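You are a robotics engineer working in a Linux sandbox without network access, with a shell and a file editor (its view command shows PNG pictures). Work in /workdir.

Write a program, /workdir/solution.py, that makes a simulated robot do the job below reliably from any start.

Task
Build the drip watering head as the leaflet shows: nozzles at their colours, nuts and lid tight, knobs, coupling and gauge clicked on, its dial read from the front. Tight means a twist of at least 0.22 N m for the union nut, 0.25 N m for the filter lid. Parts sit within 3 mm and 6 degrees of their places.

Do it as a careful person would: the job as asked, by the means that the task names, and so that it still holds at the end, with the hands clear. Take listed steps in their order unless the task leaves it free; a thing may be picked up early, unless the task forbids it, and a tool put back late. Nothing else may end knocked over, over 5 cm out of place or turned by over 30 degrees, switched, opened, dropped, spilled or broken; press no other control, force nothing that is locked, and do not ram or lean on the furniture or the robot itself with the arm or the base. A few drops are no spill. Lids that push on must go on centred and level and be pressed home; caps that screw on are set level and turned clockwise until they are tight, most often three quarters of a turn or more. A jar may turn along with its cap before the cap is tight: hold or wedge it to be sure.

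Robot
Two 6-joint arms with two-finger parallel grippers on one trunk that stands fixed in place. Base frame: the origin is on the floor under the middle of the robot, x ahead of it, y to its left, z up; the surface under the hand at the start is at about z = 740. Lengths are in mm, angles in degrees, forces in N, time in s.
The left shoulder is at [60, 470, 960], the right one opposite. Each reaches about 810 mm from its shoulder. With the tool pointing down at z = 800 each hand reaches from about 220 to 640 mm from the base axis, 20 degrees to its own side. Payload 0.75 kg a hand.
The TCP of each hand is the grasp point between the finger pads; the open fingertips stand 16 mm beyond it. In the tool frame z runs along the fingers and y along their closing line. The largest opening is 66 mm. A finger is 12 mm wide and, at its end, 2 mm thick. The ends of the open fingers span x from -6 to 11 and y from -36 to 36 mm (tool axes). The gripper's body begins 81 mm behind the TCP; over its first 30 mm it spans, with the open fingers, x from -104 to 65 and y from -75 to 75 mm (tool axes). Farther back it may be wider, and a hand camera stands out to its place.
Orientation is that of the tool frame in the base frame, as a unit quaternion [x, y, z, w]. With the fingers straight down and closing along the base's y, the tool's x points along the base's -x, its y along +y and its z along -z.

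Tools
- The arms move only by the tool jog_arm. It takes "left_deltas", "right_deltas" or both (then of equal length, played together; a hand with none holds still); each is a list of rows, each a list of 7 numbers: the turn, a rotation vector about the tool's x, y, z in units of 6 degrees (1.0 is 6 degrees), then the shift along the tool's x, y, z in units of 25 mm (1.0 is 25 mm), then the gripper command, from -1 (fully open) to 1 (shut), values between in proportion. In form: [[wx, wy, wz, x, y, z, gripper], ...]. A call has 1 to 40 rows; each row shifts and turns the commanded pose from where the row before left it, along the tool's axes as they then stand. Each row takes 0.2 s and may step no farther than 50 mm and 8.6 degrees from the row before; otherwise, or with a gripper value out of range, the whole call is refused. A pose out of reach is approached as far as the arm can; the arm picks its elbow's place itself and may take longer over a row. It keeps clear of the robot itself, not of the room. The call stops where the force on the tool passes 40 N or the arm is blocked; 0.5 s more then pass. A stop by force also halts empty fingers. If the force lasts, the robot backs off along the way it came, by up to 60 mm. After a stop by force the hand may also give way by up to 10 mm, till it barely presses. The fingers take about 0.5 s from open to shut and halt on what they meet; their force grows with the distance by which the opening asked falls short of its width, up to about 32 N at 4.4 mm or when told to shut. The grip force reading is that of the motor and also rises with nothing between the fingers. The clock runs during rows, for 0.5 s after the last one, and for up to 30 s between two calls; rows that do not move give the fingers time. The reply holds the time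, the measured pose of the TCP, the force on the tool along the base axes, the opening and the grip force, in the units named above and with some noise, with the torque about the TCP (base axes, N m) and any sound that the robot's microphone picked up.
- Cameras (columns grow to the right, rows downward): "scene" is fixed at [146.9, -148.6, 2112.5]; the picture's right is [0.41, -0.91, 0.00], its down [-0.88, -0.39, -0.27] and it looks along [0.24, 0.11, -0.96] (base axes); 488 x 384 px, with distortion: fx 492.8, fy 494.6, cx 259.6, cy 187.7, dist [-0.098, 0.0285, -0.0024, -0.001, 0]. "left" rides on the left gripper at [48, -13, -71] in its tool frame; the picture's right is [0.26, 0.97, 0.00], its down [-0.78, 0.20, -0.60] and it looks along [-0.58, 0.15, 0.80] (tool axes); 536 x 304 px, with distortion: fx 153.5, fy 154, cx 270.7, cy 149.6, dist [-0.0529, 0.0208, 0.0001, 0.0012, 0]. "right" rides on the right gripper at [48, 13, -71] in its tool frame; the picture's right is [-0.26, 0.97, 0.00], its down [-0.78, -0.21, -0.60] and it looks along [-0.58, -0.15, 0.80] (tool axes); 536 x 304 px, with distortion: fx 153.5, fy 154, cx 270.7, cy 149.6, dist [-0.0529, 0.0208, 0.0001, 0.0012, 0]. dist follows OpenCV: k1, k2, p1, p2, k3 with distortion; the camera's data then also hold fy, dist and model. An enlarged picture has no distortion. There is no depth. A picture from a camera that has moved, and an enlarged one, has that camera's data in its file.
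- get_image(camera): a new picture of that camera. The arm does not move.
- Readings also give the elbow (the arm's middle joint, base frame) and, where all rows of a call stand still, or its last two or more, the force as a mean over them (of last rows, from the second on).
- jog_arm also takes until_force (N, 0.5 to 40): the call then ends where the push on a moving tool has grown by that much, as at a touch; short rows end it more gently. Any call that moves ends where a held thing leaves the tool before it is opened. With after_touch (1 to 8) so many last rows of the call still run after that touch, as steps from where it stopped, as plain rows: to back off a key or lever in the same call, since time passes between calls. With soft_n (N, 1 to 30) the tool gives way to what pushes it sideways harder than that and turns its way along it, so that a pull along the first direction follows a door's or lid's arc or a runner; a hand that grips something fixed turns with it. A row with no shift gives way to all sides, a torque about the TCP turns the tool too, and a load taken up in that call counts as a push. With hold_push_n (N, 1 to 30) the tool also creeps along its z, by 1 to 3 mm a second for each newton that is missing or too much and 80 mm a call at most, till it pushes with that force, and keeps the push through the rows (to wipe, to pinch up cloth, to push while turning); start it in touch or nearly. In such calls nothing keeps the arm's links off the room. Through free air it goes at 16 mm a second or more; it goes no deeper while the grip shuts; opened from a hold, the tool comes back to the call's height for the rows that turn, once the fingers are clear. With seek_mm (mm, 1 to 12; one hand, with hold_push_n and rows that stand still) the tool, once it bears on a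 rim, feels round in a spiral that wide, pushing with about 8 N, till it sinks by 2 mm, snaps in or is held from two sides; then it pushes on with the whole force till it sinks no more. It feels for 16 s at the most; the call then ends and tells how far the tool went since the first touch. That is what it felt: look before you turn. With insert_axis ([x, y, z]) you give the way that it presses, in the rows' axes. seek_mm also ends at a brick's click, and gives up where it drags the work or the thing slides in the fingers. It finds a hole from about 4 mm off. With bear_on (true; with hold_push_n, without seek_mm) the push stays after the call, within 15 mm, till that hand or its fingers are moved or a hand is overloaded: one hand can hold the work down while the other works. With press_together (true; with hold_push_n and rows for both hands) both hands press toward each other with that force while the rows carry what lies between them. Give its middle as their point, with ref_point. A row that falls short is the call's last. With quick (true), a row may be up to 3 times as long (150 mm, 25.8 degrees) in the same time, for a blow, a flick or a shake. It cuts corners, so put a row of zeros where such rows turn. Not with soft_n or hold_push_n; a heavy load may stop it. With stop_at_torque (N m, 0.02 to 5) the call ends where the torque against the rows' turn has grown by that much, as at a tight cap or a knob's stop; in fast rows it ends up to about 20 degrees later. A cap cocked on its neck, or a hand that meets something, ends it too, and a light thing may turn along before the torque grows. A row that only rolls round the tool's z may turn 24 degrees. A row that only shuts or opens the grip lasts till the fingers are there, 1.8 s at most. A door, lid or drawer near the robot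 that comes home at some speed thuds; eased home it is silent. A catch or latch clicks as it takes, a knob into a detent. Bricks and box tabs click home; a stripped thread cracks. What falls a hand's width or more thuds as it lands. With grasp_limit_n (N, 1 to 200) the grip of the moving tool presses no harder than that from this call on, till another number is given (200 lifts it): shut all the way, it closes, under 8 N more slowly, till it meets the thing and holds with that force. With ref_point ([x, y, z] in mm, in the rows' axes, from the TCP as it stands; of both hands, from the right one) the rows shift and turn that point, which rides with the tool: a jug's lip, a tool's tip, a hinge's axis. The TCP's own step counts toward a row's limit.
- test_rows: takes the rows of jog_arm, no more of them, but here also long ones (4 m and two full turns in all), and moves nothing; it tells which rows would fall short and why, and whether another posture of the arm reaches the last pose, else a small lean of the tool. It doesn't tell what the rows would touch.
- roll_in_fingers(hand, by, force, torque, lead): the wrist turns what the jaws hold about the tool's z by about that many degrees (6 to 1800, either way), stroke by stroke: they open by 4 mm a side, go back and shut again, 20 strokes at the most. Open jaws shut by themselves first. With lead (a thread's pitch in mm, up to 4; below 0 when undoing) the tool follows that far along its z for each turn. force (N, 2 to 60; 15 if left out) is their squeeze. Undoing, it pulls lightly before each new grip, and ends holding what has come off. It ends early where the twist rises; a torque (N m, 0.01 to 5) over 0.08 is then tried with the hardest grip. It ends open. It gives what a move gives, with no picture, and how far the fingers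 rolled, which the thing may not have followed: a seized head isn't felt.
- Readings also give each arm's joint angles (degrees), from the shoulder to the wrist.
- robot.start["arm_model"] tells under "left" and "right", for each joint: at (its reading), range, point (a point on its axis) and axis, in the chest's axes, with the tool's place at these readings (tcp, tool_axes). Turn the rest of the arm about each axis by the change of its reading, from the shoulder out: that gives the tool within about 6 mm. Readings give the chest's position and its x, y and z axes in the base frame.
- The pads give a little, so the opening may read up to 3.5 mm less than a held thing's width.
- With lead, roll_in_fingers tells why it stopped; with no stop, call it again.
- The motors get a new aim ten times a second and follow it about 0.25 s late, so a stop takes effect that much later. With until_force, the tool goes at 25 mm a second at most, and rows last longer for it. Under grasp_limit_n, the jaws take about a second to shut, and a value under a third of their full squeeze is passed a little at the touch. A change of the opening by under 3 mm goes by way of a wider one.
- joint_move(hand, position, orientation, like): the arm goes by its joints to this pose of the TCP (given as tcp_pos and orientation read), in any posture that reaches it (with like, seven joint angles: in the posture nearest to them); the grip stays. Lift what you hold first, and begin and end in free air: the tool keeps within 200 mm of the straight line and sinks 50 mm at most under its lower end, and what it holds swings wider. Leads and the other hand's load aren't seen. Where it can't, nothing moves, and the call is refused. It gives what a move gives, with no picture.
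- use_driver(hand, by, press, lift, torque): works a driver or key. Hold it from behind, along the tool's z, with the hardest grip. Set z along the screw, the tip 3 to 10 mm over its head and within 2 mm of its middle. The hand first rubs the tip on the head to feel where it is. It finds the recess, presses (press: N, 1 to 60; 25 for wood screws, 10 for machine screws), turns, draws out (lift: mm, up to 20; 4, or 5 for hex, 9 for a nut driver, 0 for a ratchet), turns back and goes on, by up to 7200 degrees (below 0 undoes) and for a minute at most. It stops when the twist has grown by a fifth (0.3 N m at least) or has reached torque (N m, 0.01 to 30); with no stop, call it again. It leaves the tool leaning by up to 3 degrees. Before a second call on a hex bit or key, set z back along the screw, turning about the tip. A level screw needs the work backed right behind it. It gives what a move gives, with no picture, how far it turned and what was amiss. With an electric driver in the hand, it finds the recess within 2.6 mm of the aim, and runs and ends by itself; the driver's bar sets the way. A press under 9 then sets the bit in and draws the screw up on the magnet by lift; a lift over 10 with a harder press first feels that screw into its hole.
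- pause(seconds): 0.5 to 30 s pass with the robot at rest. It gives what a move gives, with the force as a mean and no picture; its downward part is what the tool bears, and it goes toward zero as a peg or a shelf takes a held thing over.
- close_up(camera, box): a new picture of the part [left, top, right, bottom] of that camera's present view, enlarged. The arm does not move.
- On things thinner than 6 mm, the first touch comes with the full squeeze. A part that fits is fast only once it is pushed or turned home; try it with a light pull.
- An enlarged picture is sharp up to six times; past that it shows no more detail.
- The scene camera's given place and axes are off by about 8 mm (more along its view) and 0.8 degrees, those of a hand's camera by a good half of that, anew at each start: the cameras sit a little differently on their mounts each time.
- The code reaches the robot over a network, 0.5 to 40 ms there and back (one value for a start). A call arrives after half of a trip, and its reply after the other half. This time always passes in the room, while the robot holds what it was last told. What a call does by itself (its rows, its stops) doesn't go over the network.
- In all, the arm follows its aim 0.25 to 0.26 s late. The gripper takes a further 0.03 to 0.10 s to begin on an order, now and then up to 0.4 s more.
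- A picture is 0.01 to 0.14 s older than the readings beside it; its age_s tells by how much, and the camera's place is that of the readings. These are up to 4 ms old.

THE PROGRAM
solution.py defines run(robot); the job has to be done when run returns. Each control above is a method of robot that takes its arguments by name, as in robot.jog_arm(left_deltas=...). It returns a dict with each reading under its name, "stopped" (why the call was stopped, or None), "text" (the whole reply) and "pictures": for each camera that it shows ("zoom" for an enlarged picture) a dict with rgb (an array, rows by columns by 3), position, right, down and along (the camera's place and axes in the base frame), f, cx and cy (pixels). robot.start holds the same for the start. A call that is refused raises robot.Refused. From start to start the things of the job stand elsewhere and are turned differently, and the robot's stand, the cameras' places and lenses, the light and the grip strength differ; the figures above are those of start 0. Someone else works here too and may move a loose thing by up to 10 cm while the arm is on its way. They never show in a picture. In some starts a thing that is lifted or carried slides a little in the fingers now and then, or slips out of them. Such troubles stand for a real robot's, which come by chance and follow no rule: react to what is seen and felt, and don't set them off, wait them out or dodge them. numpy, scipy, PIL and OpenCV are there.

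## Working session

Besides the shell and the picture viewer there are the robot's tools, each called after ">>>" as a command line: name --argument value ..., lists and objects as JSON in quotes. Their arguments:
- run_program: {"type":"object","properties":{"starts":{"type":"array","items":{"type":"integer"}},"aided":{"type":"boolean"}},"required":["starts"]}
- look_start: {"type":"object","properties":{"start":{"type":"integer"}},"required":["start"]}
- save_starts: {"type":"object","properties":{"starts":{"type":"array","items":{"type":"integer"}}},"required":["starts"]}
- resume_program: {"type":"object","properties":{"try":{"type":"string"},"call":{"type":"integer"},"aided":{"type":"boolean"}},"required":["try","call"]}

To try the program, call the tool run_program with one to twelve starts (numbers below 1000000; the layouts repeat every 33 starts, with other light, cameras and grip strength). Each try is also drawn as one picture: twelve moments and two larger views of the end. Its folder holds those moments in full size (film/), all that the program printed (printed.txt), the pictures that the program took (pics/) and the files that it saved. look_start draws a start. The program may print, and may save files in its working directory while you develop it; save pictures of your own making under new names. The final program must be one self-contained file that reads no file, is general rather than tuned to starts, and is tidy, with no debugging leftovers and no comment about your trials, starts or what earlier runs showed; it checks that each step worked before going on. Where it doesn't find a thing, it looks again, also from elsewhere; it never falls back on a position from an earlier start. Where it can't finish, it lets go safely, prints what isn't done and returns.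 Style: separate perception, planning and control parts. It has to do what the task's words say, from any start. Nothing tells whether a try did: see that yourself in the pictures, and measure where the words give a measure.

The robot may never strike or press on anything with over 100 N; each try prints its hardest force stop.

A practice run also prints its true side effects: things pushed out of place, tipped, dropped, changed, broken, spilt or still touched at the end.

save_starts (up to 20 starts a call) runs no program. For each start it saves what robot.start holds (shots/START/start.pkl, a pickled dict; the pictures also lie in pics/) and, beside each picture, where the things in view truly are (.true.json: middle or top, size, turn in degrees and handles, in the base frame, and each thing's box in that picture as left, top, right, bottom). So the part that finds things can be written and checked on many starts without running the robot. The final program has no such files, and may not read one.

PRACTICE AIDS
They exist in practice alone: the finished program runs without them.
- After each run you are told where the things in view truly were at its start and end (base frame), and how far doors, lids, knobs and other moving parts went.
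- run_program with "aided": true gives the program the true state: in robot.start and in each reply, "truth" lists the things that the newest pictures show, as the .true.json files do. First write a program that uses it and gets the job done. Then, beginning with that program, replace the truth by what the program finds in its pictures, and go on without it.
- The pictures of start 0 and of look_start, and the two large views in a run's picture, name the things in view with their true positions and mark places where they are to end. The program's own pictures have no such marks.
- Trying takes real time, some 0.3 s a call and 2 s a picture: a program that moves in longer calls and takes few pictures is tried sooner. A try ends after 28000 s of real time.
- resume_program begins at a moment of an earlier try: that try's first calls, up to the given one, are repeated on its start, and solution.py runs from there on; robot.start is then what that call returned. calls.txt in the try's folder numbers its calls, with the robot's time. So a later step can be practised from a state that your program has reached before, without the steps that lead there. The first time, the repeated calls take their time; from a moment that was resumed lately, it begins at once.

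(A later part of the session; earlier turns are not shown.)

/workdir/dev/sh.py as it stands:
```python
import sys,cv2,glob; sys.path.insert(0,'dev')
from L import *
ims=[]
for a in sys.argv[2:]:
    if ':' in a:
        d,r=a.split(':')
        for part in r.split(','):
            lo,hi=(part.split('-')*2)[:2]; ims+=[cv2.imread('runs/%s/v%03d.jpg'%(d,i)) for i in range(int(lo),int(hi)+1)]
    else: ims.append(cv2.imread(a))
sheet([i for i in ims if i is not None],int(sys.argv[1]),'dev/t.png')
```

View /workdir/dev/t.png

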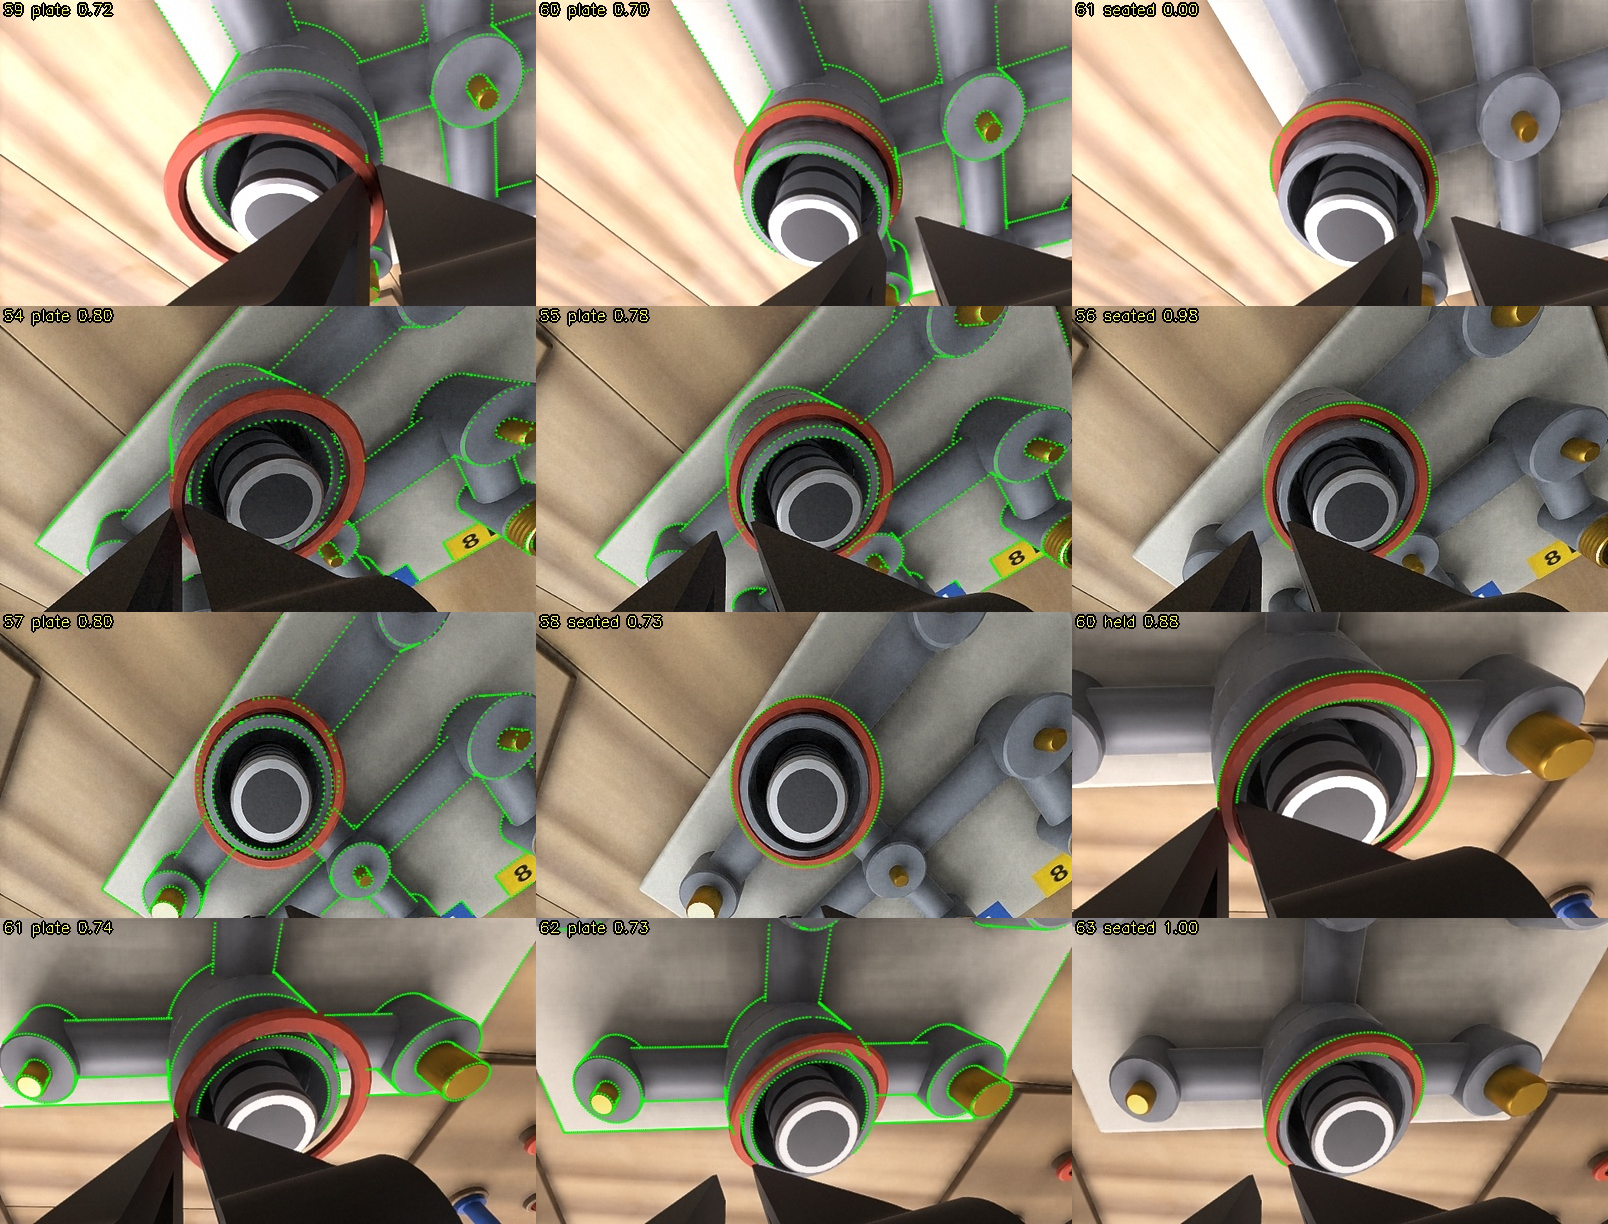

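```bash
cd /workdir && for s in 111 115 133; do echo "== $s"; grep "lower\|=====\|PRINT\|closed\|   ! \|pressed" runs/031_start$s/log.txt | grep -v "closed [35][3-6]\." | cut -c1-330 ; done
```

```text
== 111
 110.6 ===== filter screen 0 call 61 real 113
 176.4   closed 26.6 21.9
 205.7   lower True 75.0(0.9,-1.7) 67.5(1.1,-0.8) 58.9(1.9,-0.5) 51.1(0.8,-0.6) 45.9(-0.3,-0.4) 44.0(0.4,-0.3) 41.7(0.5,0.1) 41.6(1.3,0.1) 41.7(1.2,0.1)F3/3
 210.1 ===== filter gasket 0 call 128 real 222
 233.7   closed 2.8 11.5
 236.9    ! jog_arm stopped in row 8 (right hand): the held thing left the tool; the commanded pose is now the measured one []
 236.9 PRINT Trouble: stopped in row 8 (right hand): the held thing left the tool; the commanded pose is now the measured one
 250.1 ===== filter gasket 0 call 158 real 262
 267.4   closed 3.5 11.6
 279.5   lower True 76.7(-1.5,0.1)
 285.6 ===== filter lid 0 call 186 real 306
 319.6   lower True 81.0(-0.7,-0.1) 80.1(-0.3,0.2) 78.3(-1.4,0.2) 76.2(-0.7,-0.3) 75.5(0.6,0.1) 73.0(-0.4,0.5)F3/6 73.0(-0.4,0.6)F3/1
 407.0    ! jog_arm stopped in row 25 (right hand): the torque grew by the amount asked; the commanded pose is now the measured one []
 412.6 ===== hose coupling -78 call 268 real 430
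 428.1   closed 23.8 22.1
 455.3    ! jog_arm  ['heard: snap']
 455.3   lower True 65.0(-0.8,0.1) 63.7(1.7,-0.0) 61.5(-0.4,-0.5) 59.8(-0.3,1.0) 57.7(0.1,0.6) 57.4(0.1,0.5) 57.3(0.1,0.6)F3/13 56.6(-0.4,0.8)F6/12 50.8(-2.7,0.4)F9/8 50.2(-1.5,0.3)F6/7 49.3(-0.9,0.5)F9/14 48.6(-0.9,0.4)F9/15 47.0(-0.0,0.8)F12/16 46.1(-0.5,0.3)F12/16 43.6(-0.7,0.7)F12/13
 459.7 ===== pressure gauge 78 call 309 real 483
 485.9   closed 42.4 22.3
 512.9    ! jog_arm  ['heard: snap']
 512.9   lower True 56.6(-1.0,-0.0) 52.6(-1.7,-0.1) 49.7(-1.9,0.0) 49.6(-1.5,0.1) 48.8(-1.2,0.4)F3/2 48.8(-1.3,0.3)F3/4 47.8(-1.7,-0.1)F6/4 46.2(-1.7,0.5)F6/8
 517.7 ===== valve knob -78.0 call 355 real 538
 533.0   closed 26.6 22.2
 553.9    ! jog_arm  ['heard: snap']
 553.9   lower True 57.2(-1.1,-0.3) 56.8(-0.5,0.1) 56.0(-0.5,-0.2)F3/7 56.4(-0.7,-0.3)F3/6 56.5(-0.8,-0.2)F6/8 54.9(-2.0,-0.1)F9/8 48.9(-3.7,-0.6)F9/9 48.0(-2.3,-0.8)F6/10 47.0(-1.9,-0.6)F6/10
 557.9 ===== valve knob 0.0 call 388 real 577
 571.6   closed 26.6 21.7
 597.2    ! jog_arm  ['heard: snap']
 597.2   lower True 61.5(-0.2,1.9) 59.6(1.9,1.5) 59.4(1.7,1.2) 59.1(-0.5,1.2)F3/3 57.8(-1.6,0.4)F6/5 51.0(-1.9,-0.5)F6/7 49.9(-1.2,-0.1)F3/3 49.9(-0.7,-0.3)F3/1 49.5(-0.7,-0.3)F6/6 48.6(-1.5,-0.7)F9/8
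 600.9 ===== valve knob 78.0 call 425 real 621
 616.5   closed 27.1 21.5
 636.1    ! jog_arm  ['heard: snap']
 636.1   lower True 61.5(-1.2,-0.4) 59.0(-0.1,-0.5) 54.8(-0.5,-0.2) 51.8(-0.2,-0.3) 47.8(-0.8,-0.0)
 640.3 ===== rubber seal -78.0 call 457 real 657
 656.5   closed 18.5 6.0
 673.2   lower True 57.6(1.4,-0.4) 57.6(1.0,-0.4) 57.4(1.5,-0.4) 57.5(2.0,-0.5)
 677.0 ===== rubber seal 0.0 call 489 real 696
 692.9   closed 18.5 5.8
 710.1   lower True 58.9(0.7,-0.2) 58.4(1.5,-0.2) 58.2(1.9,-0.2) 58.3(1.9,-0.2)
 713.7 ===== rubber seal 78.0 call 519 real 735
 725.3   closed 18.2 6.2
 740.0   lower True 56.6(-1.6,0.4) 56.8(0.4,0.5) 56.7(0.6,0.4) 56.7(0.7,0.5)
 743.5 ===== red nozzle -78.0 call 544 real 768
 755.9   closed 11.6 21.8
 773.0   lower True 57.0(1.1,0.6) 54.0(0.6,0.1) 51.4(0.3,0.4) 50.8(2.1,0.3) 51.0(0.5,0.4)F3/5
 777.3 ===== blue nozzle 0.0 call 573 real 803
 791.6   closed 11.6 21.9
 808.4   lower True 56.8(1.7,-1.1) 53.7(0.2,0.1) 52.2(1.8,0.4) 50.7(0.8,0.6) 50.6(0.9,0.5) 50.6(0.9,0.5)F3/12
 812.6 ===== yellow nozzle 78.0 call 605 real 850
 826.0   closed 11.6 22.0
 846.8   lower True 55.9(0.5,-0.2) 55.6(0.6,-0.1) 53.0(0.4,0.2)F3/7 52.2(0.5,0.2) 51.1(0.6,0.0) 50.9(1.0,0.1) 51.0(1.1,0.1)F3/4
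 851.0 ===== union nut -78.0 call 638 real 903
 890.8   lower True 90.5(-0.8,-0.3) 80.7(-1.0,-0.3) 72.1(-0.3,0.0) 62.9(-0.9,-0.3) 58.3(-0.0,-0.3) 58.4(0.5,-0.3) 55.6(-1.8,-0.0)F3/6 54.3(-1.3,-0.2) 54.2(-1.1,-0.2) 54.2(-1.0,-0.2)F3/11
 965.6    ! jog_arm stopped in row 23 (left hand): the torque grew by the amount asked; the commanded pose is now the measured one []
 971.0 ===== union nut 0.0 call 718 real 1112
1010.2   lower True 92.4(0.1,-0.4) 81.7(-0.2,-0.3) 71.4(0.0,-0.3) 61.7(0.6,-0.5) 58.0(0.4,-0.4) 57.9(0.3,-0.4) 57.7(0.4,-0.4)F3/6
1034.2   closed 32.9 21.4
1087.8    ! jog_arm stopped in row 22 (left hand): the torque grew by the amount asked; the commanded pose is now the measured one []
1098.3 ===== union nut 78.0 call 803 real 1312
1141.9   lower True 93.8(0.7,0.1) 84.6(0.6,0.1) 75.0(0.0,-0.7) 65.4(0.7,-0.4) 60.0(0.9,-0.4) 59.0(1.8,-0.5) 57.6(1.7,-0.3) 57.4(1.8,-0.3) 57.5(1.7,-0.4)F3/9
1220.3    ! jog_arm stopped in row 21 (left hand): the torque grew by the amount asked; the commanded pose is now the measured one []
== 115
 133.9 ===== filter screen 0 call 73 real 137
 258.0   closed 26.5 20.2
 292.9   closed 26.7 20.3
 319.5   lower True 76.5(1.9,-1.2) 66.1(1.7,-1.1) 55.5(0.7,-1.2) 48.8(1.4,-0.7) 47.6(0.8,-1.0) 47.4(0.9,-1.0) 43.0(-1.2,-0.2)F3/11 41.3(0.2,0.2) 41.5(1.2,0.1) 41.5(1.3,0.1)F3/6
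 323.8 ===== filter gasket 0 call 189 real 344
 349.9   closed 4.6 8.5
 372.6   lower True 78.7(-0.3,1.1) 78.7(-0.2,1.1) 78.2(0.1,1.6) 78.2(0.0,1.6)
 376.4 ===== filter lid 0 call 235 real 400
 412.7   lower True 82.1(0.8,0.0) 76.3(-0.7,0.3) 74.0(-0.9,-0.3) 74.0(-0.6,-0.3) 73.9(-0.7,-0.3)F3/16
 501.7    ! jog_arm stopped in row 22 (left hand): the torque grew by the amount asked; the commanded pose is now the measured one []
 507.5 ===== hose coupling -78 call 313 real 520
 524.2   closed 23.9 19.8
 557.0    ! jog_arm  ['heard: snap']
 557.0   lower True 62.8(-1.9,-1.1) 61.6(-1.4,-1.0) 60.5(-1.5,-1.1) 59.6(-1.8,-0.8) 58.6(-0.3,-0.5) 58.4(-0.4,-0.4) 58.4(-1.0,-0.3)F3/4 58.1(-0.9,-0.3)F6/9 56.8(-1.8,-0.6)F9/10 55.3(-2.1,-0.4)F9/4 50.5(-2.8,-0.3)F9/12 50.3(-2.6,-0.2)F6/10 50.4(-2.7,-0.3)F9/6 49.3(-2.8,-0.3)F12/15 48.7(-2.6,0.1)F12/15 48.6(-2.5,0.1)F15/10 43.5(-3
 561.4 ===== pressure gauge 78 call 355 real 575
 578.8   closed 42.6 19.7
 599.2    ! jog_arm  ['heard: snap']
 599.2   lower True 54.7(-1.3,0.9) 49.5(-0.9,0.4) 47.2(-0.6,-0.0) 46.2(-0.7,0.3)
 603.4 ===== valve knob -78.0 call 386 real 613
 621.5   closed 27.1 20.2
 647.7    ! jog_arm  ['heard: snap']
 647.7   lower True 61.1(0.5,0.2) 59.9(1.1,-0.3) 55.7(-0.5,0.3) 51.7(-0.5,-0.4) 48.4(-0.1,-0.3) 46.9(0.1,-0.5)
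 652.6 ===== valve knob 0.0 call 422 real 661
 667.1   closed 26.7 19.5
 696.2    ! jog_arm  ['heard: snap']
 696.2   lower True 60.9(-0.6,-0.1) 60.5(-0.3,-0.9) 57.5(-1.9,-0.9)F3/7 55.1(-1.0,-1.1) 53.0(-1.1,-0.8) 50.1(-0.8,-0.1) 48.7(-0.5,-0.4) 48.5(-0.0,-0.6) 47.6(-0.9,-0.8)F3/8
 701.4 ===== valve knob 78.0 call 460 real 711
 715.2   closed 27.1 19.9
 740.1    ! jog_arm  ['heard: snap']
 740.1   lower True 58.2(0.9,-0.1) 57.7(0.9,-0.6) 57.6(0.3,-0.6)F3/5 55.8(-0.8,-0.2)F6/5 53.5(-1.2,-0.4)F6/12 48.4(-1.3,-0.9)F6/16
 744.6 ===== rubber seal -78.0 call 495 real 759
 765.8   closed 18.1 5.9
 785.8   lower False 59.0(2.2,-1.4) 58.9(2.3,-1.5) 58.9(2.4,-1.5) 59.0(2.3,-1.4)
 794.9   lower False 59.2(1.8,-0.3) 59.3(1.8,-0.3) 59.4(1.7,-0.3) 59.4(1.8,-0.3)
 803.6   lower False 59.1(0.5,-0.0) 59.1(1.0,-0.0) 58.9(2.4,-0.3) 58.9(2.4,-0.2)
 814.8   lower False 59.2(1.4,-0.5) 59.3(2.0,-0.6) 59.3(1.9,-0.6) 59.3(1.8,-0.6)
 829.4   lower False 59.3(-0.0,-0.2) 59.3(1.6,-0.6) 59.3(1.7,-0.7) 59.3(1.7,-0.6)
 844.2   lower False 59.1(1.3,-1.0) 59.2(2.3,-1.2) 59.0(2.6,-1.1) 59.1(2.6,-1.1)
 858.2   lower False 58.9(0.3,-0.2) 59.0(0.6,-0.1) 58.9(0.6,-0.0) 58.9(0.5,0.0)
 872.7   lower True 58.9(1.3,-1.2) 58.9(2.2,-1.8) 56.7(2.3,-2.4) 56.7(2.4,-2.3)
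 877.0 ===== rubber seal 0.0 call 618 real 944
 898.1   closed 18.5 5.9
 917.9   lower True 58.4(0.9,-0.1) 58.4(1.1,-0.1) 58.4(1.1,-0.1) 58.4(1.2,-0.1)
 922.6 ===== rubber seal 78.0 call 652 real 995
 948.4   closed 17.8 5.5
 966.2   lower True 57.4(0.3,-0.4) 57.5(0.5,-0.4) 57.5(0.7,-0.4) 57.7(2.4,-0.7)
 970.5 ===== red nozzle -78.0 call 683 real 1060
 981.5   closed 11.8 20.6
1005.4   lower False 61.1(0.5,-3.9) 55.5(0.7,-0.8) 55.5(0.7,-0.7) 55.5(0.7,-0.6)F3/14
1018.9   lower False 55.8(0.8,0.2) 55.0(1.3,0.0) 54.7(1.4,0.0) 54.7(1.4,0.1)F3/3
1035.5   lower True 55.5(0.3,-0.6) 54.6(1.4,-0.7) 52.7(1.2,-0.5) 50.2(1.1,-0.4) 49.7(1.5,-0.4) 49.8(1.3,-0.6)F3/9
1048.3 ===== blue nozzle 0.0 call 748 real 1179
1067.2   closed 11.8 19.7
1093.0   lower True 57.7(1.4,1.2) 54.8(0.3,0.4) 53.8(0.1,0.6) 51.8(-0.3,0.0) 50.8(1.0,-0.3) 50.3(0.9,-0.2) 50.3(0.7,-0.2)F3/2
1099.5 ===== yellow nozzle 78.0 call 790 real 1239
1113.0   closed 11.5 20.7
1137.4   lower True 56.7(0.0,0.4) 53.8(1.3,0.4) 51.0(1.2,0.5) 50.9(1.5,0.5) 50.8(1.3,0.4)F3/21
1142.1 ===== union nut -78.0 call 824 real 1289
1187.2   lower True 93.1(2.2,-1.4) 84.0(0.9,-1.5) 75.6(1.3,-1.1) 66.8(1.3,-1.4) 61.5(0.8,-0.8) 58.5(1.2,-1.5) 58.1(1.3,-1.4) 54.0(-1.2,-0.9)F3/7 53.6(-0.1,-1.0) 53.6(-0.1,-1.0)F3/21
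1283.0    ! jog_arm stopped in row 23 (right hand): the torque grew by the amount asked; the commanded pose is now the measured one []
1288.6 ===== union nut 0.0 call 907 real 1500
1335.5   lower True 93.1(1.1,-0.8) 84.3(1.2,-1.1) 74.8(0.0,-0.9) 64.4(0.4,-0.9) 62.9(2.2,-0.3) 62.0(1.6,-0.7) 62.0(1.6,0.3) 56.6(-1.9,-0.6)F3/13 54.5(-1.5,-0.9) 54.4(-1.3,-0.8) 54.5(-1.4,-0.9)F3/21
1415.0    ! jog_arm stopped in row 21 (right hand): the torque grew by the amount asked; the commanded pose is now the measured one []
1420.5 ===== union nut 78.0 call 986 real 1693
1461.1   lower True 87.6(-1.8,1.3) 75.1(-0.5,0.6) 63.1(-0.1,1.2) 58.4(0.5,0.9) 58.4(0.2,1.0) 58.3(0.6,1.0)F3/16
1488.7   closed 32.3 19.8
1542.5    ! jog_arm stopped in row 21 (right hand): the torque grew by the amount asked; the commanded pose is now the measured one []
== 133
 126.3 ===== filter screen 0 call 71 real 127
 196.1   closed 26.6 22.7
 235.7   closed 26.6 22.3
 258.2   lower True 70.8(-2.0,-1.1) 60.4(-1.4,-1.8) 50.1(-0.2,-1.6) 45.0(-0.6,-0.8) 43.3(0.2,-0.9) 41.5(0.1,-0.8) 41.5(0.4,-0.8) 41.4(0.7,-0.4)F3/12
 262.2 ===== filter gasket 0 call 163 real 269
 291.4   closed 4.1 22.3
 311.9   lower True 82.8(0.5,0.5) 78.5(-1.5,-0.4) 77.7(-0.9,-0.6)
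 315.7 ===== filter lid 0 call 208 real 331
 349.9   lower True 79.2(-2.1,0.3) 77.2(-0.9,-0.4) 76.2(0.3,-0.3) 75.7(1.0,-0.3) 74.3(0.2,0.1)F3/18 74.3(0.0,0.2)F3/2
 436.0    ! jog_arm stopped in row 21 (left hand): the torque grew by the amount asked; the commanded pose is now the measured one []
 441.6 ===== hose coupling -78 call 281 real 453
 457.8   closed 24.1 21.7
 490.5   lower True 59.7(-1.4,0.5) 57.7(0.1,0.4) 57.2(-0.0,0.5) 57.2(0.0,0.4)F3/7 52.6(-3.4,0.6)F6/15 50.8(-1.9,0.7)F3/17 50.6(-1.3,0.7)F3/15 49.4(-1.1,0.6)F6/17 49.5(-1.0,0.6)F6/10 49.4(-1.2,0.6)F9/7 49.0(-1.7,0.7)F12/9 48.4(-2.1,0.6)F15/20 47.9(-2.5,0.8)F18/22 47.7(-2.9,0.9)F21/25 47.6(-2.9,0.9)F24/27
 516.5    ! jog_arm  ['heard: snap']
 520.7  pressed True
 520.7 ===== pressure gauge 78 call 341 real 538
 545.4   closed 42.5 22.7
 582.9   closed 42.9 22.1
 604.0    ! jog_arm  ['heard: snap']
 604.0   lower True 55.7(-2.4,0.1) 51.4(-0.4,0.1) 50.6(-0.2,0.5) 50.3(-0.3,0.5) 48.7(-1.7,-0.1)F3/19 48.6(-0.8,0.1)F3/5 44.8(-0.5,0.2)F6/20
 608.5 ===== valve knob -78.0 call 401 real 611
 628.5   closed 26.6 22.0
 653.5    ! jog_arm  ['heard: snap']
 653.5   lower True 60.0(1.3,-0.3) 59.6(1.4,0.1) 57.4(-1.4,-0.2)F3/5 54.5(-1.3,0.3)F3/6 53.7(-0.1,0.3) 53.5(-1.0,0.1)F3/1 48.8(-1.5,0.3)F6/7 49.2(-0.4,0.4)F3/5 48.1(-1.0,0.3)F6/1
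 657.5 ===== valve knob 0.0 call 441 real 658
 668.7   closed 26.6 22.0
 688.6    ! jog_arm  ['heard: snap']
 688.6   lower True 61.5(1.8,0.7) 60.5(2.3,1.0) 54.7(-0.4,0.1) 49.2(-0.1,0.7) 47.6(-0.3,0.6)
 693.0 ===== valve knob 78.0 call 470 real 695
 703.4   closed 27.0 22.1
 729.1    ! jog_arm  ['heard: snap']
 729.1   lower True 61.9(0.8,-0.5) 58.7(0.3,-0.7) 55.7(0.3,0.4) 53.3(0.5,0.3) 50.0(0.5,0.5) 47.3(0.1,0.7)
 733.1 ===== rubber seal -78.0 call 503 real 738
 747.9   closed 18.1 6.5
 762.1   lower True 57.4(1.4,0.4) 57.3(0.3,0.1) 57.2(1.0,0.4) 57.1(1.3,0.5)
 765.9 ===== rubber seal 0.0 call 532 real 773
 783.6   closed 18.1 6.0
 804.6   lower True 56.6(-0.2,-1.5) 55.6(0.8,-1.2) 55.6(0.8,-1.2) 55.5(1.2,-1.1)
 808.2 ===== rubber seal 78.0 call 570 real 816
 826.2   closed 19.2 4.6
 847.8   lower True 58.0(1.9,-0.4) 55.8(2.0,-1.1) 55.9(1.6,-1.3) 55.8(1.6,-1.3)
 851.6 ===== red nozzle -78.0 call 608 real 864
 862.4   closed 11.5 22.8
 883.3   lower True 57.8(0.9,-0.5) 53.3(0.4,0.0) 51.1(0.3,0.4) 50.7(0.7,0.3) 50.8(0.7,0.3)F3/6
 887.7 ===== blue nozzle 0.0 call 640 real 911
 898.2   closed 11.5 22.3
 919.2   lower False 57.9(2.3,0.6) 55.1(1.2,-0.3) 54.9(1.4,-0.2) 54.9(1.3,-0.2)F3/2
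 934.3   lower True 56.7(2.6,-0.5) 55.2(0.9,-0.4) 51.6(0.6,0.2) 51.3(1.7,-0.0) 51.0(0.5,-0.0)F3/1
 938.5 ===== yellow nozzle 78.0 call 688 real 977
 950.7   closed 11.5 21.9
 972.3   lower False 57.1(0.6,-0.9) 56.3(0.5,-0.5) 55.3(0.7,-0.6)F3/7 55.2(0.8,-0.5)F3/0
 987.6   lower True 55.9(-0.6,-0.2) 53.2(0.4,0.7) 50.5(0.8,0.5) 50.3(1.1,0.6) 50.4(1.1,0.5)F3/4
 991.8 ===== union nut -78.0 call 737 real 1049
1037.4   lower True 98.3(2.2,-0.9) 87.9(1.2,-1.7) 77.4(1.1,-1.6) 68.2(1.0,-0.6) 60.3(0.8,-0.9) 57.8(1.9,-0.5) 57.8(1.9,-0.4) 57.4(-0.8,-1.0)F3/3
1106.1    ! jog_arm stopped in row 21 (left hand): the torque grew by the amount asked; the commanded pose is now the measured one []
1111.5 ===== union nut 0.0 call 817 real 1250
1152.4   lower True 92.2(1.5,-0.5) 84.4(0.9,-0.8) 76.5(1.5,-0.4) 68.0(1.2,0.7) 63.2(1.3,0.7) 60.5(0.4,0.3) 57.7(0.2,-0.6) 57.4(1.1,-0.0) 57.5(1.0,-0.1)F3/0
1175.0   closed 32.6 21.8
1238.4    ! jog_arm stopped in row 21 (left hand): the torque grew by the amount asked; the commanded pose is now the measured one []
1243.9 ===== union nut 78.0 call 897 real 1452
1284.3   lower True 92.8(-1.3,0.1) 83.1(-1.2,0.1) 73.8(-2.5,0.2) 65.5(0.3,0.1) 60.6(0.4,0.0) 57.8(-0.8,0.1) 55.1(-1.2,-0.0) 53.6(-1.1,0.1) 53.6(-1.1,0.1) 53.6(-1.1,0.1)F3/6
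1362.5    ! jog_arm stopped in row 22 (left hand): the torque grew by the amount asked; the commanded pose is now the measured one []
```

```bash
cd /workdir && grep -v "roll \|pull\|  plate 0.[6-9]\|  settle\|find_parts" runs/031_start115/log.txt | sed -n '/rubber seal -78.0 call/,/===== red nozzle/p' | cut -c1-170 | awk 'NR<16 || NR>34'; grep -A9 "===== rubber seal" runs/031_start111/log.txt | grep "part\|sunk\|held" | cut -c1-150;  python3 dev/sh.py 3 031_start115:125-130 031_start115:146-148 
```

```text
 744.6 ===== rubber seal -78.0 call 495 real 759
 744.6  approach rubber seal [442. 258. 751.] left pitch 10 cost 1.0 to [269. -70. 799.]
 749.1   part rubber seal 0.92 at [438.1 259.3 752.8] tilt 0 d [-4.2  1.2  3.9] v125
 749.1  approach rubber seal [438. 259. 755.] left pitch 10 cost 0.4 to [269. -70. 799.]
 753.2   part rubber seal 0.89 at [438.3 259.5 752.9] tilt 0 d [0.2 0.2 0.1] v126
 755.3   part rubber seal 0.97 at [438.  259.3 751.7] tilt 0 d [-0.3 -0.2 -1.2] v127
 763.6   sunk [ 0.9  0.8 -2.1 -0.1 -0.3 -0.2]
 765.8   closed 18.1 5.9
 768.9   held 1.00 158 change [-1.5  0.1 -1.7 -0.4  0.3  0.1] gap 18.1 v128
 768.9  insert -78.0
 774.9   held 0.96 157 change [ 0. -0. -0.  0.  0. -0.] gap 18.1 v129
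 777.0   held 0.97 157 change [ 0. -0. -0. -0.  0.  0.] gap 18.1 v131
 785.8   sunk [-0.3 -2.5  4.4 -0.5  0.1 -0.2]
 785.8   lower False 59.0(2.2,-1.4) 58.9(2.3,-1.5) 58.9(2.4,-1.5) 59.0(2.3,-1.4)
 788.2   held 0.98 157 change [ 0. -0. -0. -0.  0.  0.] gap 18.1 v133
 872.7   lower True 58.9(1.3,-1.2) 58.9(2.2,-1.8) 56.7(2.3,-2.4) 56.7(2.4,-2.3)
 877.0   SEATED True [np.float64(0.62), np.float64(0.0)] v148
 877.0 ===== rubber seal 0.0 call 618 real 944
 877.0  approach rubber seal [443. 330. 753.] left pitch 10 cost 1.8 to [345. -56. 799.]
 882.0   part rubber seal 0.92 at [438.6 328.4 752.6] tilt 0 d [-4.7 -1.1  2.1] v149
 882.0  approach rubber seal [439. 328. 755.] left pitch 10 cost 1.1 to [345. -56. 799.]
 886.3   part rubber seal 0.92 at [439.2 329.3 754. ] tilt 0 d [0.6 0.9 1.4] v150
 888.4   part rubber seal 0.98 at [438.7 328.9 752.5] tilt 0 d [-0.5 -0.3 -1.5] v151
 895.9   sunk [-0.5  0.  -1.2 -0.2  0.   0.1]
 898.1   closed 18.5 5.9
 901.3   held 0.98 155 change [-0.9  0.  -0.8  1.5  0.1 -0.3] gap 18.5 v152
 901.3  insert 0.0
 907.2   held 0.97 156 change [ 0.  -0.  -0.   0.1  0.  -0. ] gap 18.5 v153
 909.4   held 0.96 157 change [ 0.  -0.  -0.1  0.   0.  -0. ] gap 18.5 v155
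 917.9   sunk [ 0.4 -1.3  3.8 -0.2 -0.1 -0.1]
 917.9   lower True 58.4(0.9,-0.1) 58.4(1.1,-0.1) 58.4(1.1,-0.1) 58.4(1.2,-0.1)
 922.6   SEATED True [np.float64(0.83), np.float64(0.0)] v158
 922.6 ===== rubber seal 78.0 call 652 real 995
 922.6  approach rubber seal [444. 401. 751.] left pitch 20 cost 2.2 to [422. -42. 799.]
 928.4   part rubber seal 0.95 at [439.4 398.9 752.2] tilt 0 d [-5.3 -2.4  3.6] v159
 928.4  approach rubber seal [439. 399. 755.] left pitch 20 cost 2.9 to [422. -42. 799.]
 937.3   part rubber seal 0.93 at [441.2 398.4 753.5] tilt 0 d [ 1.8 -0.5  1.3] v160
 939.6   part rubber seal 0.99 at [440.1 398.4 752.4] tilt 0 d [-1.  -0.  -1.1] v161
 946.0   sunk [-1.9  0.2 -0.9  0.   0.3  0.1]
 948.4   closed 17.8 5.5
 951.5   held 0.95 146 change [-0.4  0.   0.2  0.6 -0.1 -0.2] gap 17.8 v162
 951.5  insert 78.0
 957.4   held 0.99 150 change [ 0.1 -0.   0.  -0.  -0.   0. ] gap 17.8 v163
 959.7   held 0.99 150 change [-0.  0.  0.  0. -0. -0.] gap 17.8 v165
 966.2   sunk [ 1.  -2.5  3.1 -0.5 -0.3  0.1]
 966.2   lower True 57.4(0.3,-0.4) 57.5(0.5,-0.4) 57.5(0.7,-0.4) 57.7(2.4,-0.7)
 970.5   SEATED True [np.float64(1.0), np.float64(0.0)] v168
 970.5 ===== red nozzle -78.0 call 683 real 1060
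 643.9   part rubber seal 0.84 at [438.3 212.8 755.3] tilt 0 d [-2.8 -1.8  7. ] v121
 647.5   part rubber seal 0.78 at [437.9 212.9 756.7] tilt 0 d [-0.3  0.1  1.4] v122
 649.5   part rubber seal 0.91 at [438.3 212.8 754.2] tilt 0 d [ 0.4 -0.  -2.5] v123
 654.4   sunk [-0.5  1.  -0.6  0.4 -0.   0. ]
 659.6   held 0.95 158 change [-0.3  0.1 -1.5 -0.3 -1.8 -0. ] gap 18.5 v124
 681.1   part rubber seal 0.80 at [437.3 283.  756.1] tilt 0 d [-3.3 -4.1  9.5] v131
 684.9   part rubber seal 0.75 at [436.7 283.  757.1] tilt 0 d [-0.6 -0.   0.9] v132
 686.9   part rubber seal 0.93 at [437.1 282.7 754. ] tilt 0 d [ 0.4 -0.3 -3.1] v133
 690.8   sunk [ 0.1  0.4 -0.1  0.  -0.1 -0.2]
 696.0   held 0.96 156 change [-0.8  0.2 -2.6 -5.1 -3.1  0. ] gap 18.5 v134
 717.5   part rubber seal 0.81 at [436.8 353.4 755.8] tilt 0 d [-2.9 -0.4  5.4] v141
 719.3   part rubber seal 0.93 at [436.9 353.4 753.9] tilt 0 d [ 0.1  0.  -1.9] v142
 723.0   sunk [-1.3  0.4 -0.4  0.   0.2 -0.1]
 728.4   held 0.94 156 change [ 0.7  0.1 -1.9  0.9 -1.5  0. ] gap 18.2 v143
 733.2   held 0.95 150 change [ 0. -0. -0.  0.  0.  0.] gap 18.2 v144
```

View /workdir/dev/t.png

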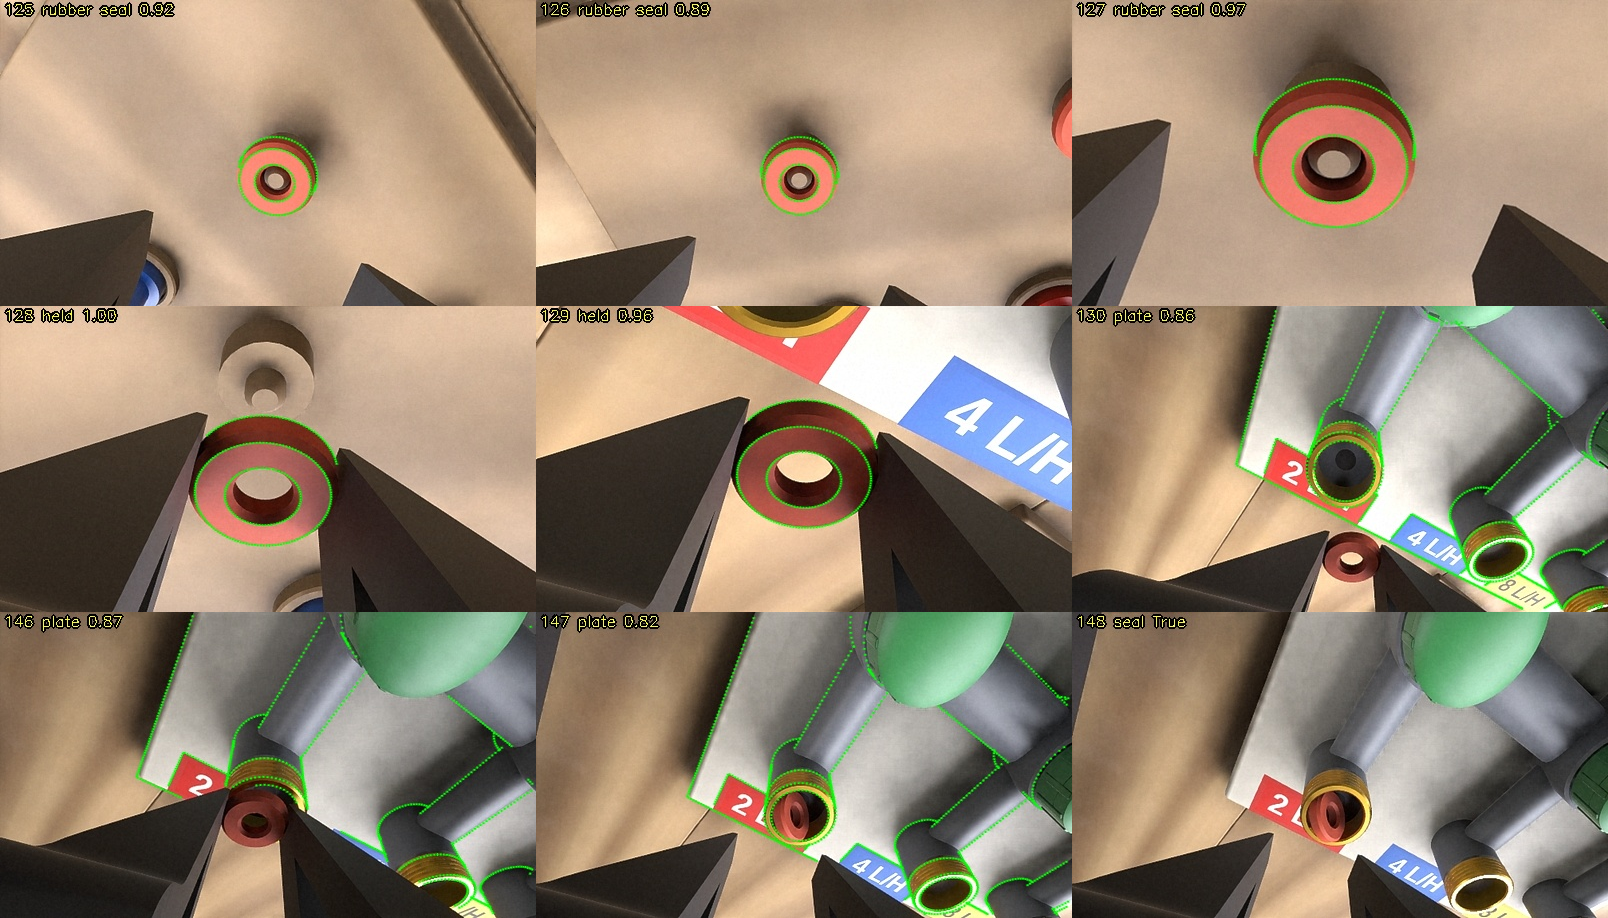

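```bash
cd /workdir && for s in 101 107 111 115 122 133; do echo "== $s"; grep -v "roll \|pull\|  plate 0.[6-9]\|  settle\|find_parts\|  part " runs/031_start$s/log.txt | awk '/=====/{k=$3" "$4} /sunk/{sk=$0} /closed/{c=$3; getline n; if (n ~ /held 0|held 1/) {sub(/.*sunk/,"",sk); sub(/.*change/,"",n); print k, "sunk",sk,"change",n}}' | cut -c1-130; done; python3 dev/sh.py 3 031_start115:158,168 031_start111:130,140,149 031_start133:134,144,154,59
```

```text
== 101
filter screen sunk  [ 1.5  1.1  1.5  0.1 -0.2 -0.1] change  [ 0.1 -0.4 -0.9  0.6  0.2 -0.2] gap 26.6 v43
filter gasket sunk  [-0.5  1.1 -1.2  0.1  0.2  0.1] change  [-0.3  0.  -0.1  2.3  0.1 -0.4] gap 4.5 v55
== 107
filter screen sunk  [-0.4  0.7  0.2  0.1  0.1 -0.1] change  [-0.4 -0.4 -0.5  0.3  0.3  0.7] gap 26.6 v38
filter screen sunk  [-0.8  1.7  0.2 -0.3 -0.2  0.2] change  [-1.1 -0.8 -0.8  0.7  0.   0.9] gap 26.6 v42
filter screen sunk  [ 0.6 -0.4 -0.6  0.   0.1 -0.3] change  [-1.2  0.2 -0.7 -0.2 -0.2 -0. ] gap 26.6 v46
filter gasket sunk  [-0.7  0.1 -0.  -0.   0.   0.1] change  [ 1.2  0.1  1.4  0.6 -0.8  0. ] gap 2.7 v56
== 111
filter screen sunk  [ 0.4  0.7  0.5 -0.   0.   0.1] change  [-0.1 -0.2 -0.1  0.3  0.3 -0. ] gap 26.6 v35
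filter gasket sunk  [ 1.8  1.   0.4  0.1 -0.3  0.1] change  [-1.  -0.4  1.8  2.3 -1.3 -0. ] gap 3.1 v50
filter lid sunk  [ 0.1 -0.1  0.3  0.  -0.   0. ] change  [ 0.6  0.1 -0.1 -0.1  0.3  0. ] gap 56.6 v61
hose coupling sunk  [-0.5  1.4 -0.7 -0.   0.  -0.1] change  [-0.2 -0.1  1.7  0.1  1.4 -0. ] gap 23.8 v74
pressure gauge sunk  [-1.  -0.9 -1.2 -0.2  0.3  0. ] change  [-0.  -0.1 -0.2  0.1  0.1  0. ] gap 42.4 v87
valve knob sunk  [ 0.4 -0.   0.5 -0.  -0.   0.2] change  [-1.5 -0.1  2.8 -0.6 -1.4  0.2] gap 26.6 v96
valve knob sunk  [ 1.2 -0.5  3.6  0.  -0.1  0.2] change  [-1.3 -0.2  1.7  0.2 -1.4 -0. ] gap 26.6 v105
valve knob sunk  [-0.3  1.1 -1.1  0.1  0.3  0.2] change  [-1.8 -0.1  2.2 -0.6 -2.4  0.1] gap 27.1 v114
rubber seal sunk  [-0.5  1.  -0.6  0.4 -0.   0. ] change  [-0.3  0.1 -1.5 -0.3 -1.8 -0. ] gap 18.5 v124
rubber seal sunk  [ 0.1  0.4 -0.1  0.  -0.1 -0.2] change  [-0.8  0.2 -2.6 -5.1 -3.1  0. ] gap 18.5 v134
rubber seal sunk  [-1.3  0.4 -0.4  0.   0.2 -0.1] change  [ 0.7  0.1 -1.9  0.9 -1.5  0. ] gap 18.2 v143
red nozzle sunk  [ 0.1 -0.2 -1.8 -0.  -0.   0.1] change  [-0.3  0.6 -1.  -1.2 -1.   0. ] gap 11.6 v152
blue nozzle sunk  [-0.7  0.5 -1.8  0.1  0.2 -0.2] change  [-0.2  0.3 -0.2 -0.4 -0.6 -0. ] gap 11.6 v162
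yellow nozzle sunk  [-2.6  0.6 -0.9  0.2  0.5 -0.1] change  [ 0.8 -0.1 -1.3  0.1 -1.5 -0. ] gap 11.6 v171
union nut sunk  [-1.4  0.2  0.3  0.2  0.2 -0.2] change  [ 0.3 -0.2  0.7  0.1 -0.4 -0. ] gap 35.3 v180
union nut sunk  [ 0.8 -0.5  0.4  0.1 -0.2  0. ] change  [ 0.2 -0.4  0.8  0.5 -0.3 -0. ] gap 34.4 v193
union nut sunk  [-0.7 -0.9 -0.7 -0.1  0.2 -0.1] change  [-0.1 -0.2  0.6 -0.  -0.5  0. ] gap 34.3 v206
== 115
filter screen sunk  [-2.4 -0.3 -0.6 -0.1  0.4  0.1] change  [-0.3  0.9  0.7 -0.9  0.6 -0.9] gap 26.5 v45
filter screen sunk  [-0.3 -0.9 -1.  -0.4  0.4  0.2] change  [ 1.  -0.3 -0.   0.5  0.2 -0.1] gap 26.7 v49
filter gasket sunk  [-0.2  0.2 -0.2  0.2  0.  -0.1] change  [-0.2 -0.9  1.8  2.4  0.8 -0.4] gap 4.6 v59
filter lid sunk  [-3.  -1.4 -2.7 -0.3  0.4  0. ] change  [-1.4 -0.3  1.6  0.  -1.7 -0. ] gap 56.7 v68
hose coupling sunk  [ 1.2 -0.7 -0.1 -0.1 -0.1  0.2] change  [ 0.3  0.6  0.6 -1.6  1.1  0.1] gap 23.9 v81
pressure gauge sunk  [-1.3 -0.6 -2.  -0.2  0.5 -0.1] change  [ 0.  -0.  -0.1  0.3 -0.5 -0.2] gap 42.6 v91
valve knob sunk  [-0.1  0.6 -2.8 -0.   0.   0.2] change  [-2.3  0.2  1.5  0.2 -1.3 -0.1] gap 27.1 v100
valve knob sunk  [ 0.8 -0.2 -0.3 -0.  -0.5  0.1] change  [-1.6 -0.1  1.7 -0.2 -1.2  0.1] gap 26.7 v109
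valve knob sunk  [-2.2  0.7 -0.3  0.1  0.1  0.1] change  [-0.8  0.   1.9 -1.  -1.3  0.2] gap 27.1 v118
rubber seal sunk  [ 0.9  0.8 -2.1 -0.1 -0.3 -0.2] change  [-1.5  0.1 -1.7 -0.4  0.3  0.1] gap 18.1 v128
rubber seal sunk  [-0.5  0.  -1.2 -0.2  0.   0.1] change  [-0.9  0.  -0.8  1.5  0.1 -0.3] gap 18.5 v152
rubber seal sunk  [-1.9  0.2 -0.9  0.   0.3  0.1] change  [-0.4  0.   0.2  0.6 -0.1 -0.2] gap 17.8 v162
red nozzle sunk  [-1.1  0.7 -0.5  0.3  0.3  0. ] change  [ 0.2  0.   0.   0.1 -1.3 -0. ] gap 11.5 v171
blue nozzle sunk  [ 1.7 -0.4  0.4 -0.  -0.2  0.3] change  [-0.2 -0.  -0.9  0.4 -0.4 -0.1] gap 11.8 v186
yellow nozzle sunk  [-1.4  1.7  0.   0.3  0.2  0.3] change  [-1.9  0.5 -0.6 -0.9 -2.2  0.3] gap 11.5 v197
union nut sunk  [ 0.4 -0.1 -0.5 -0.2 -0.2 -0.1] change  [ 0.  -0.2  0.5 -0.1 -0.1  0. ] gap 34.9 v206
union nut sunk  [ 0.3  0.7 -0.5 -0.1  0.1  0.3] change  [-0.3 -0.1  0.  -0.  -0.2  0. ] gap 34.2 v219
union nut sunk  [-0.7  0.9  0.4  0.2 -0.2 -0.2] change  [-0.  -0.2 -0.6  0.1  0.2 -0. ] gap 35.1 v232
== 122
filter screen sunk  [ 1.7  0.2  0.4 -0.1 -0.1  0. ] change  [ 0.   0.3 -0.  -0.4  0.1  0. ] gap 26.4 v33
filter screen sunk  [-0.3  1.1 -0.9  0.1  0.1 -0.2] change  [-0.2  0.4 -0.1 -0.5  0.2 -0. ] gap 26.4 v47
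filter gasket sunk  [ 0.4 -0.6 -0.1  0.1 -0.1 -0.1] change  [-0.1 -0.2 -0.2  0.2 -0.3 -0. ] gap 4.6 v57
filter lid sunk  [-0.6  0.9  0.5  0.1 -0.1  0.2] change  [-1.2 -0.5  1.8 -0.2 -1.3  0. ] gap 56.6 v86
filter lid sunk  [-0.5 -0.6  0.5 -0.   0.1 -0.1] change  [-1.2 -0.2  0.3  0.2 -0.8 -0.1] gap 54.7 v114
filter lid sunk  [ 0.1  0.2 -2.5 -0.1 -0.   0.1] change  [-1.1 -0.3  0.5 -0.2 -0.7  0.1] gap 56.6 v142
filter lid sunk  [-1.2  0.2 -1.  -0.2  0.1  0.1] change  [-0.7 -0.3 -0.1  0.1 -0.3 -0. ] gap 56.6 v170
filter lid sunk  [-0.7 -1.4 -0.9 -0.2  0.2 -0.2] change  [-1.3 -0.4  0.7 -0.  -0.9  0. ] gap 54.7 v198
filter lid sunk  [ 0.8 -0.5  0.2  0.1  0.1  0.1] change  [-1.3 -0.5  0.2 -0.2 -0.5  0.1] gap 56.6 v226
filter lid sunk  [ 0.4 -1.2  0.5 -0.2  0.1 -0.1] change  [-1.1 -0.5  1.  -0.2 -1.1  0. ] gap 55.0 v254
filter lid sunk  [-1.4 -1.  -0.2  0.1  0.3 -0. ] change  [-1.2 -0.3  0.4 -0.  -0.7  0. ] gap 55.0 v282
filter lid sunk  [-1.7 -1.3 -1.8 -0.3  0.3  0.1] change  [-0.6 -0.4  0.4 -0.3 -0.5  0.1] gap 56.6 v310
filter lid sunk  [-1.3 -0.3 -1.9 -0.2  0.3  0.3] change  [-0.1 -0.3  0.2  0.  -0.2 -0. ] gap 54.7 v338
== 133
filter screen sunk  [-1.6 -0.6 -0.8 -0.2  0.1  0.2] change  [ 0.6 -0.3 -0.3  0.4  0.1 -0.3] gap 26.6 v39
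filter screen sunk  [-0.5  0.9 -1.4  0.3  0.1  0.1] change  [ 0.6  0.5  0.1 -0.6  0.1  0.1] gap 26.6 v43
filter gasket sunk  [-0.  -0.2 -1.   0.   0.   0. ] change  [ 0.2 -0.   0.5 -0.5 -1.2  0.1] gap 4.4 v53
filter lid sunk  [-1.2 -0.5 -1.6  0.1  0.1  0.1] change  [-2.  -0.3  1.7  0.9 -1.4 -0.3] gap 56.2 v62
hose coupling sunk  [-1.1 -1.3 -1.5 -0.1  0.4 -0.1] change  [ 0.5 -0.2  1.7 -0.4  2.5  0.1] gap 24.1 v75
pressure gauge sunk  [-0.3 -0.6 -0.6 -0.2  0.   0.2] change  [ 0.6  0.1  0.4 -0.  -0.4  0. ] gap 42.5 v88
pressure gauge sunk  [-0.4 -0.8 -1.7 -0.4  0.3 -0.1] change  [ 0.8 -0.  -0.4  0.   0.2 -0. ] gap 42.9 v92
valve knob sunk  [-0.5  1.  -1.7  0.1  0.1  0.2] change  [-1.2  0.4  1.1 -1.7 -1.1  0.8] gap 26.6 v101
valve knob sunk  [-1.7  0.8 -2.3 -0.   0.3  0.2] change  [-1.2  0.3  2.8 -1.5 -0.9  0.5] gap 26.6 v110
valve knob sunk  [-1.4 -0.4  0.1  0.   0.3  0.1] change  [-2.2  0.2  3.  -1.4 -1.8  0.5] gap 27.0 v119
rubber seal sunk  [-0.7 -0.  -1.   0.3 -0.2 -0.1] change  [-0.2  0.3 -0.7 -2.2 -1.5 -0. ] gap 17.8 v128
rubber seal sunk  [-0.4  0.9 -0.4  0.1  0.2 -0. ] change  [ 0.9  0.2 -0.4  0.7 -0.2  0. ] gap 18.1 v138
rubber seal sunk  [ 0.9 -1.1 -0.1 -0.  -0.1 -0.1] change  [-0.3  0.2 -0.9 -0.7 -1.8  0. ] gap 19.2 v148
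red nozzle sunk  [ 0.4  0.3  0.5 -0.  -0.2 -0.1] change  [-0.6  0.2 -0.7 -0.1 -1.5 -0. ] gap 11.5 v157
blue nozzle sunk  [ 0.8 -1.2 -0.8 -0.1 -0.1 -0.1] change  [-0.7  0.6 -1.2 -0.9 -0.8  0. ] gap 11.5 v166
yellow nozzle sunk  [-0.4 -2.1 -1.2 -0.1 -0.1  0.1] change  [ 0.3  0.7 -1.6 -1.5 -1.4  0. ] gap 11.5 v177
union nut sunk  [-1.   0.4 -0.7  0.   0.1 -0.2] change  [ 0.  -0.1  0.9 -0.1 -0.3  0. ] gap 35.1 v190
union nut sunk  [ 0.5 -0.5  0.5 -0.2 -0.2 -0. ] change  [-0.1  0.   0.6 -0.2 -0.3  0.1] gap 34.4 v203
union nut sunk  [-2.9 -0.1 -0.2 -0.   0.3  0.1] change  [ 0.3 -0.1  0.5 -0.1 -0.3  0. ] gap 35.1 v216
```

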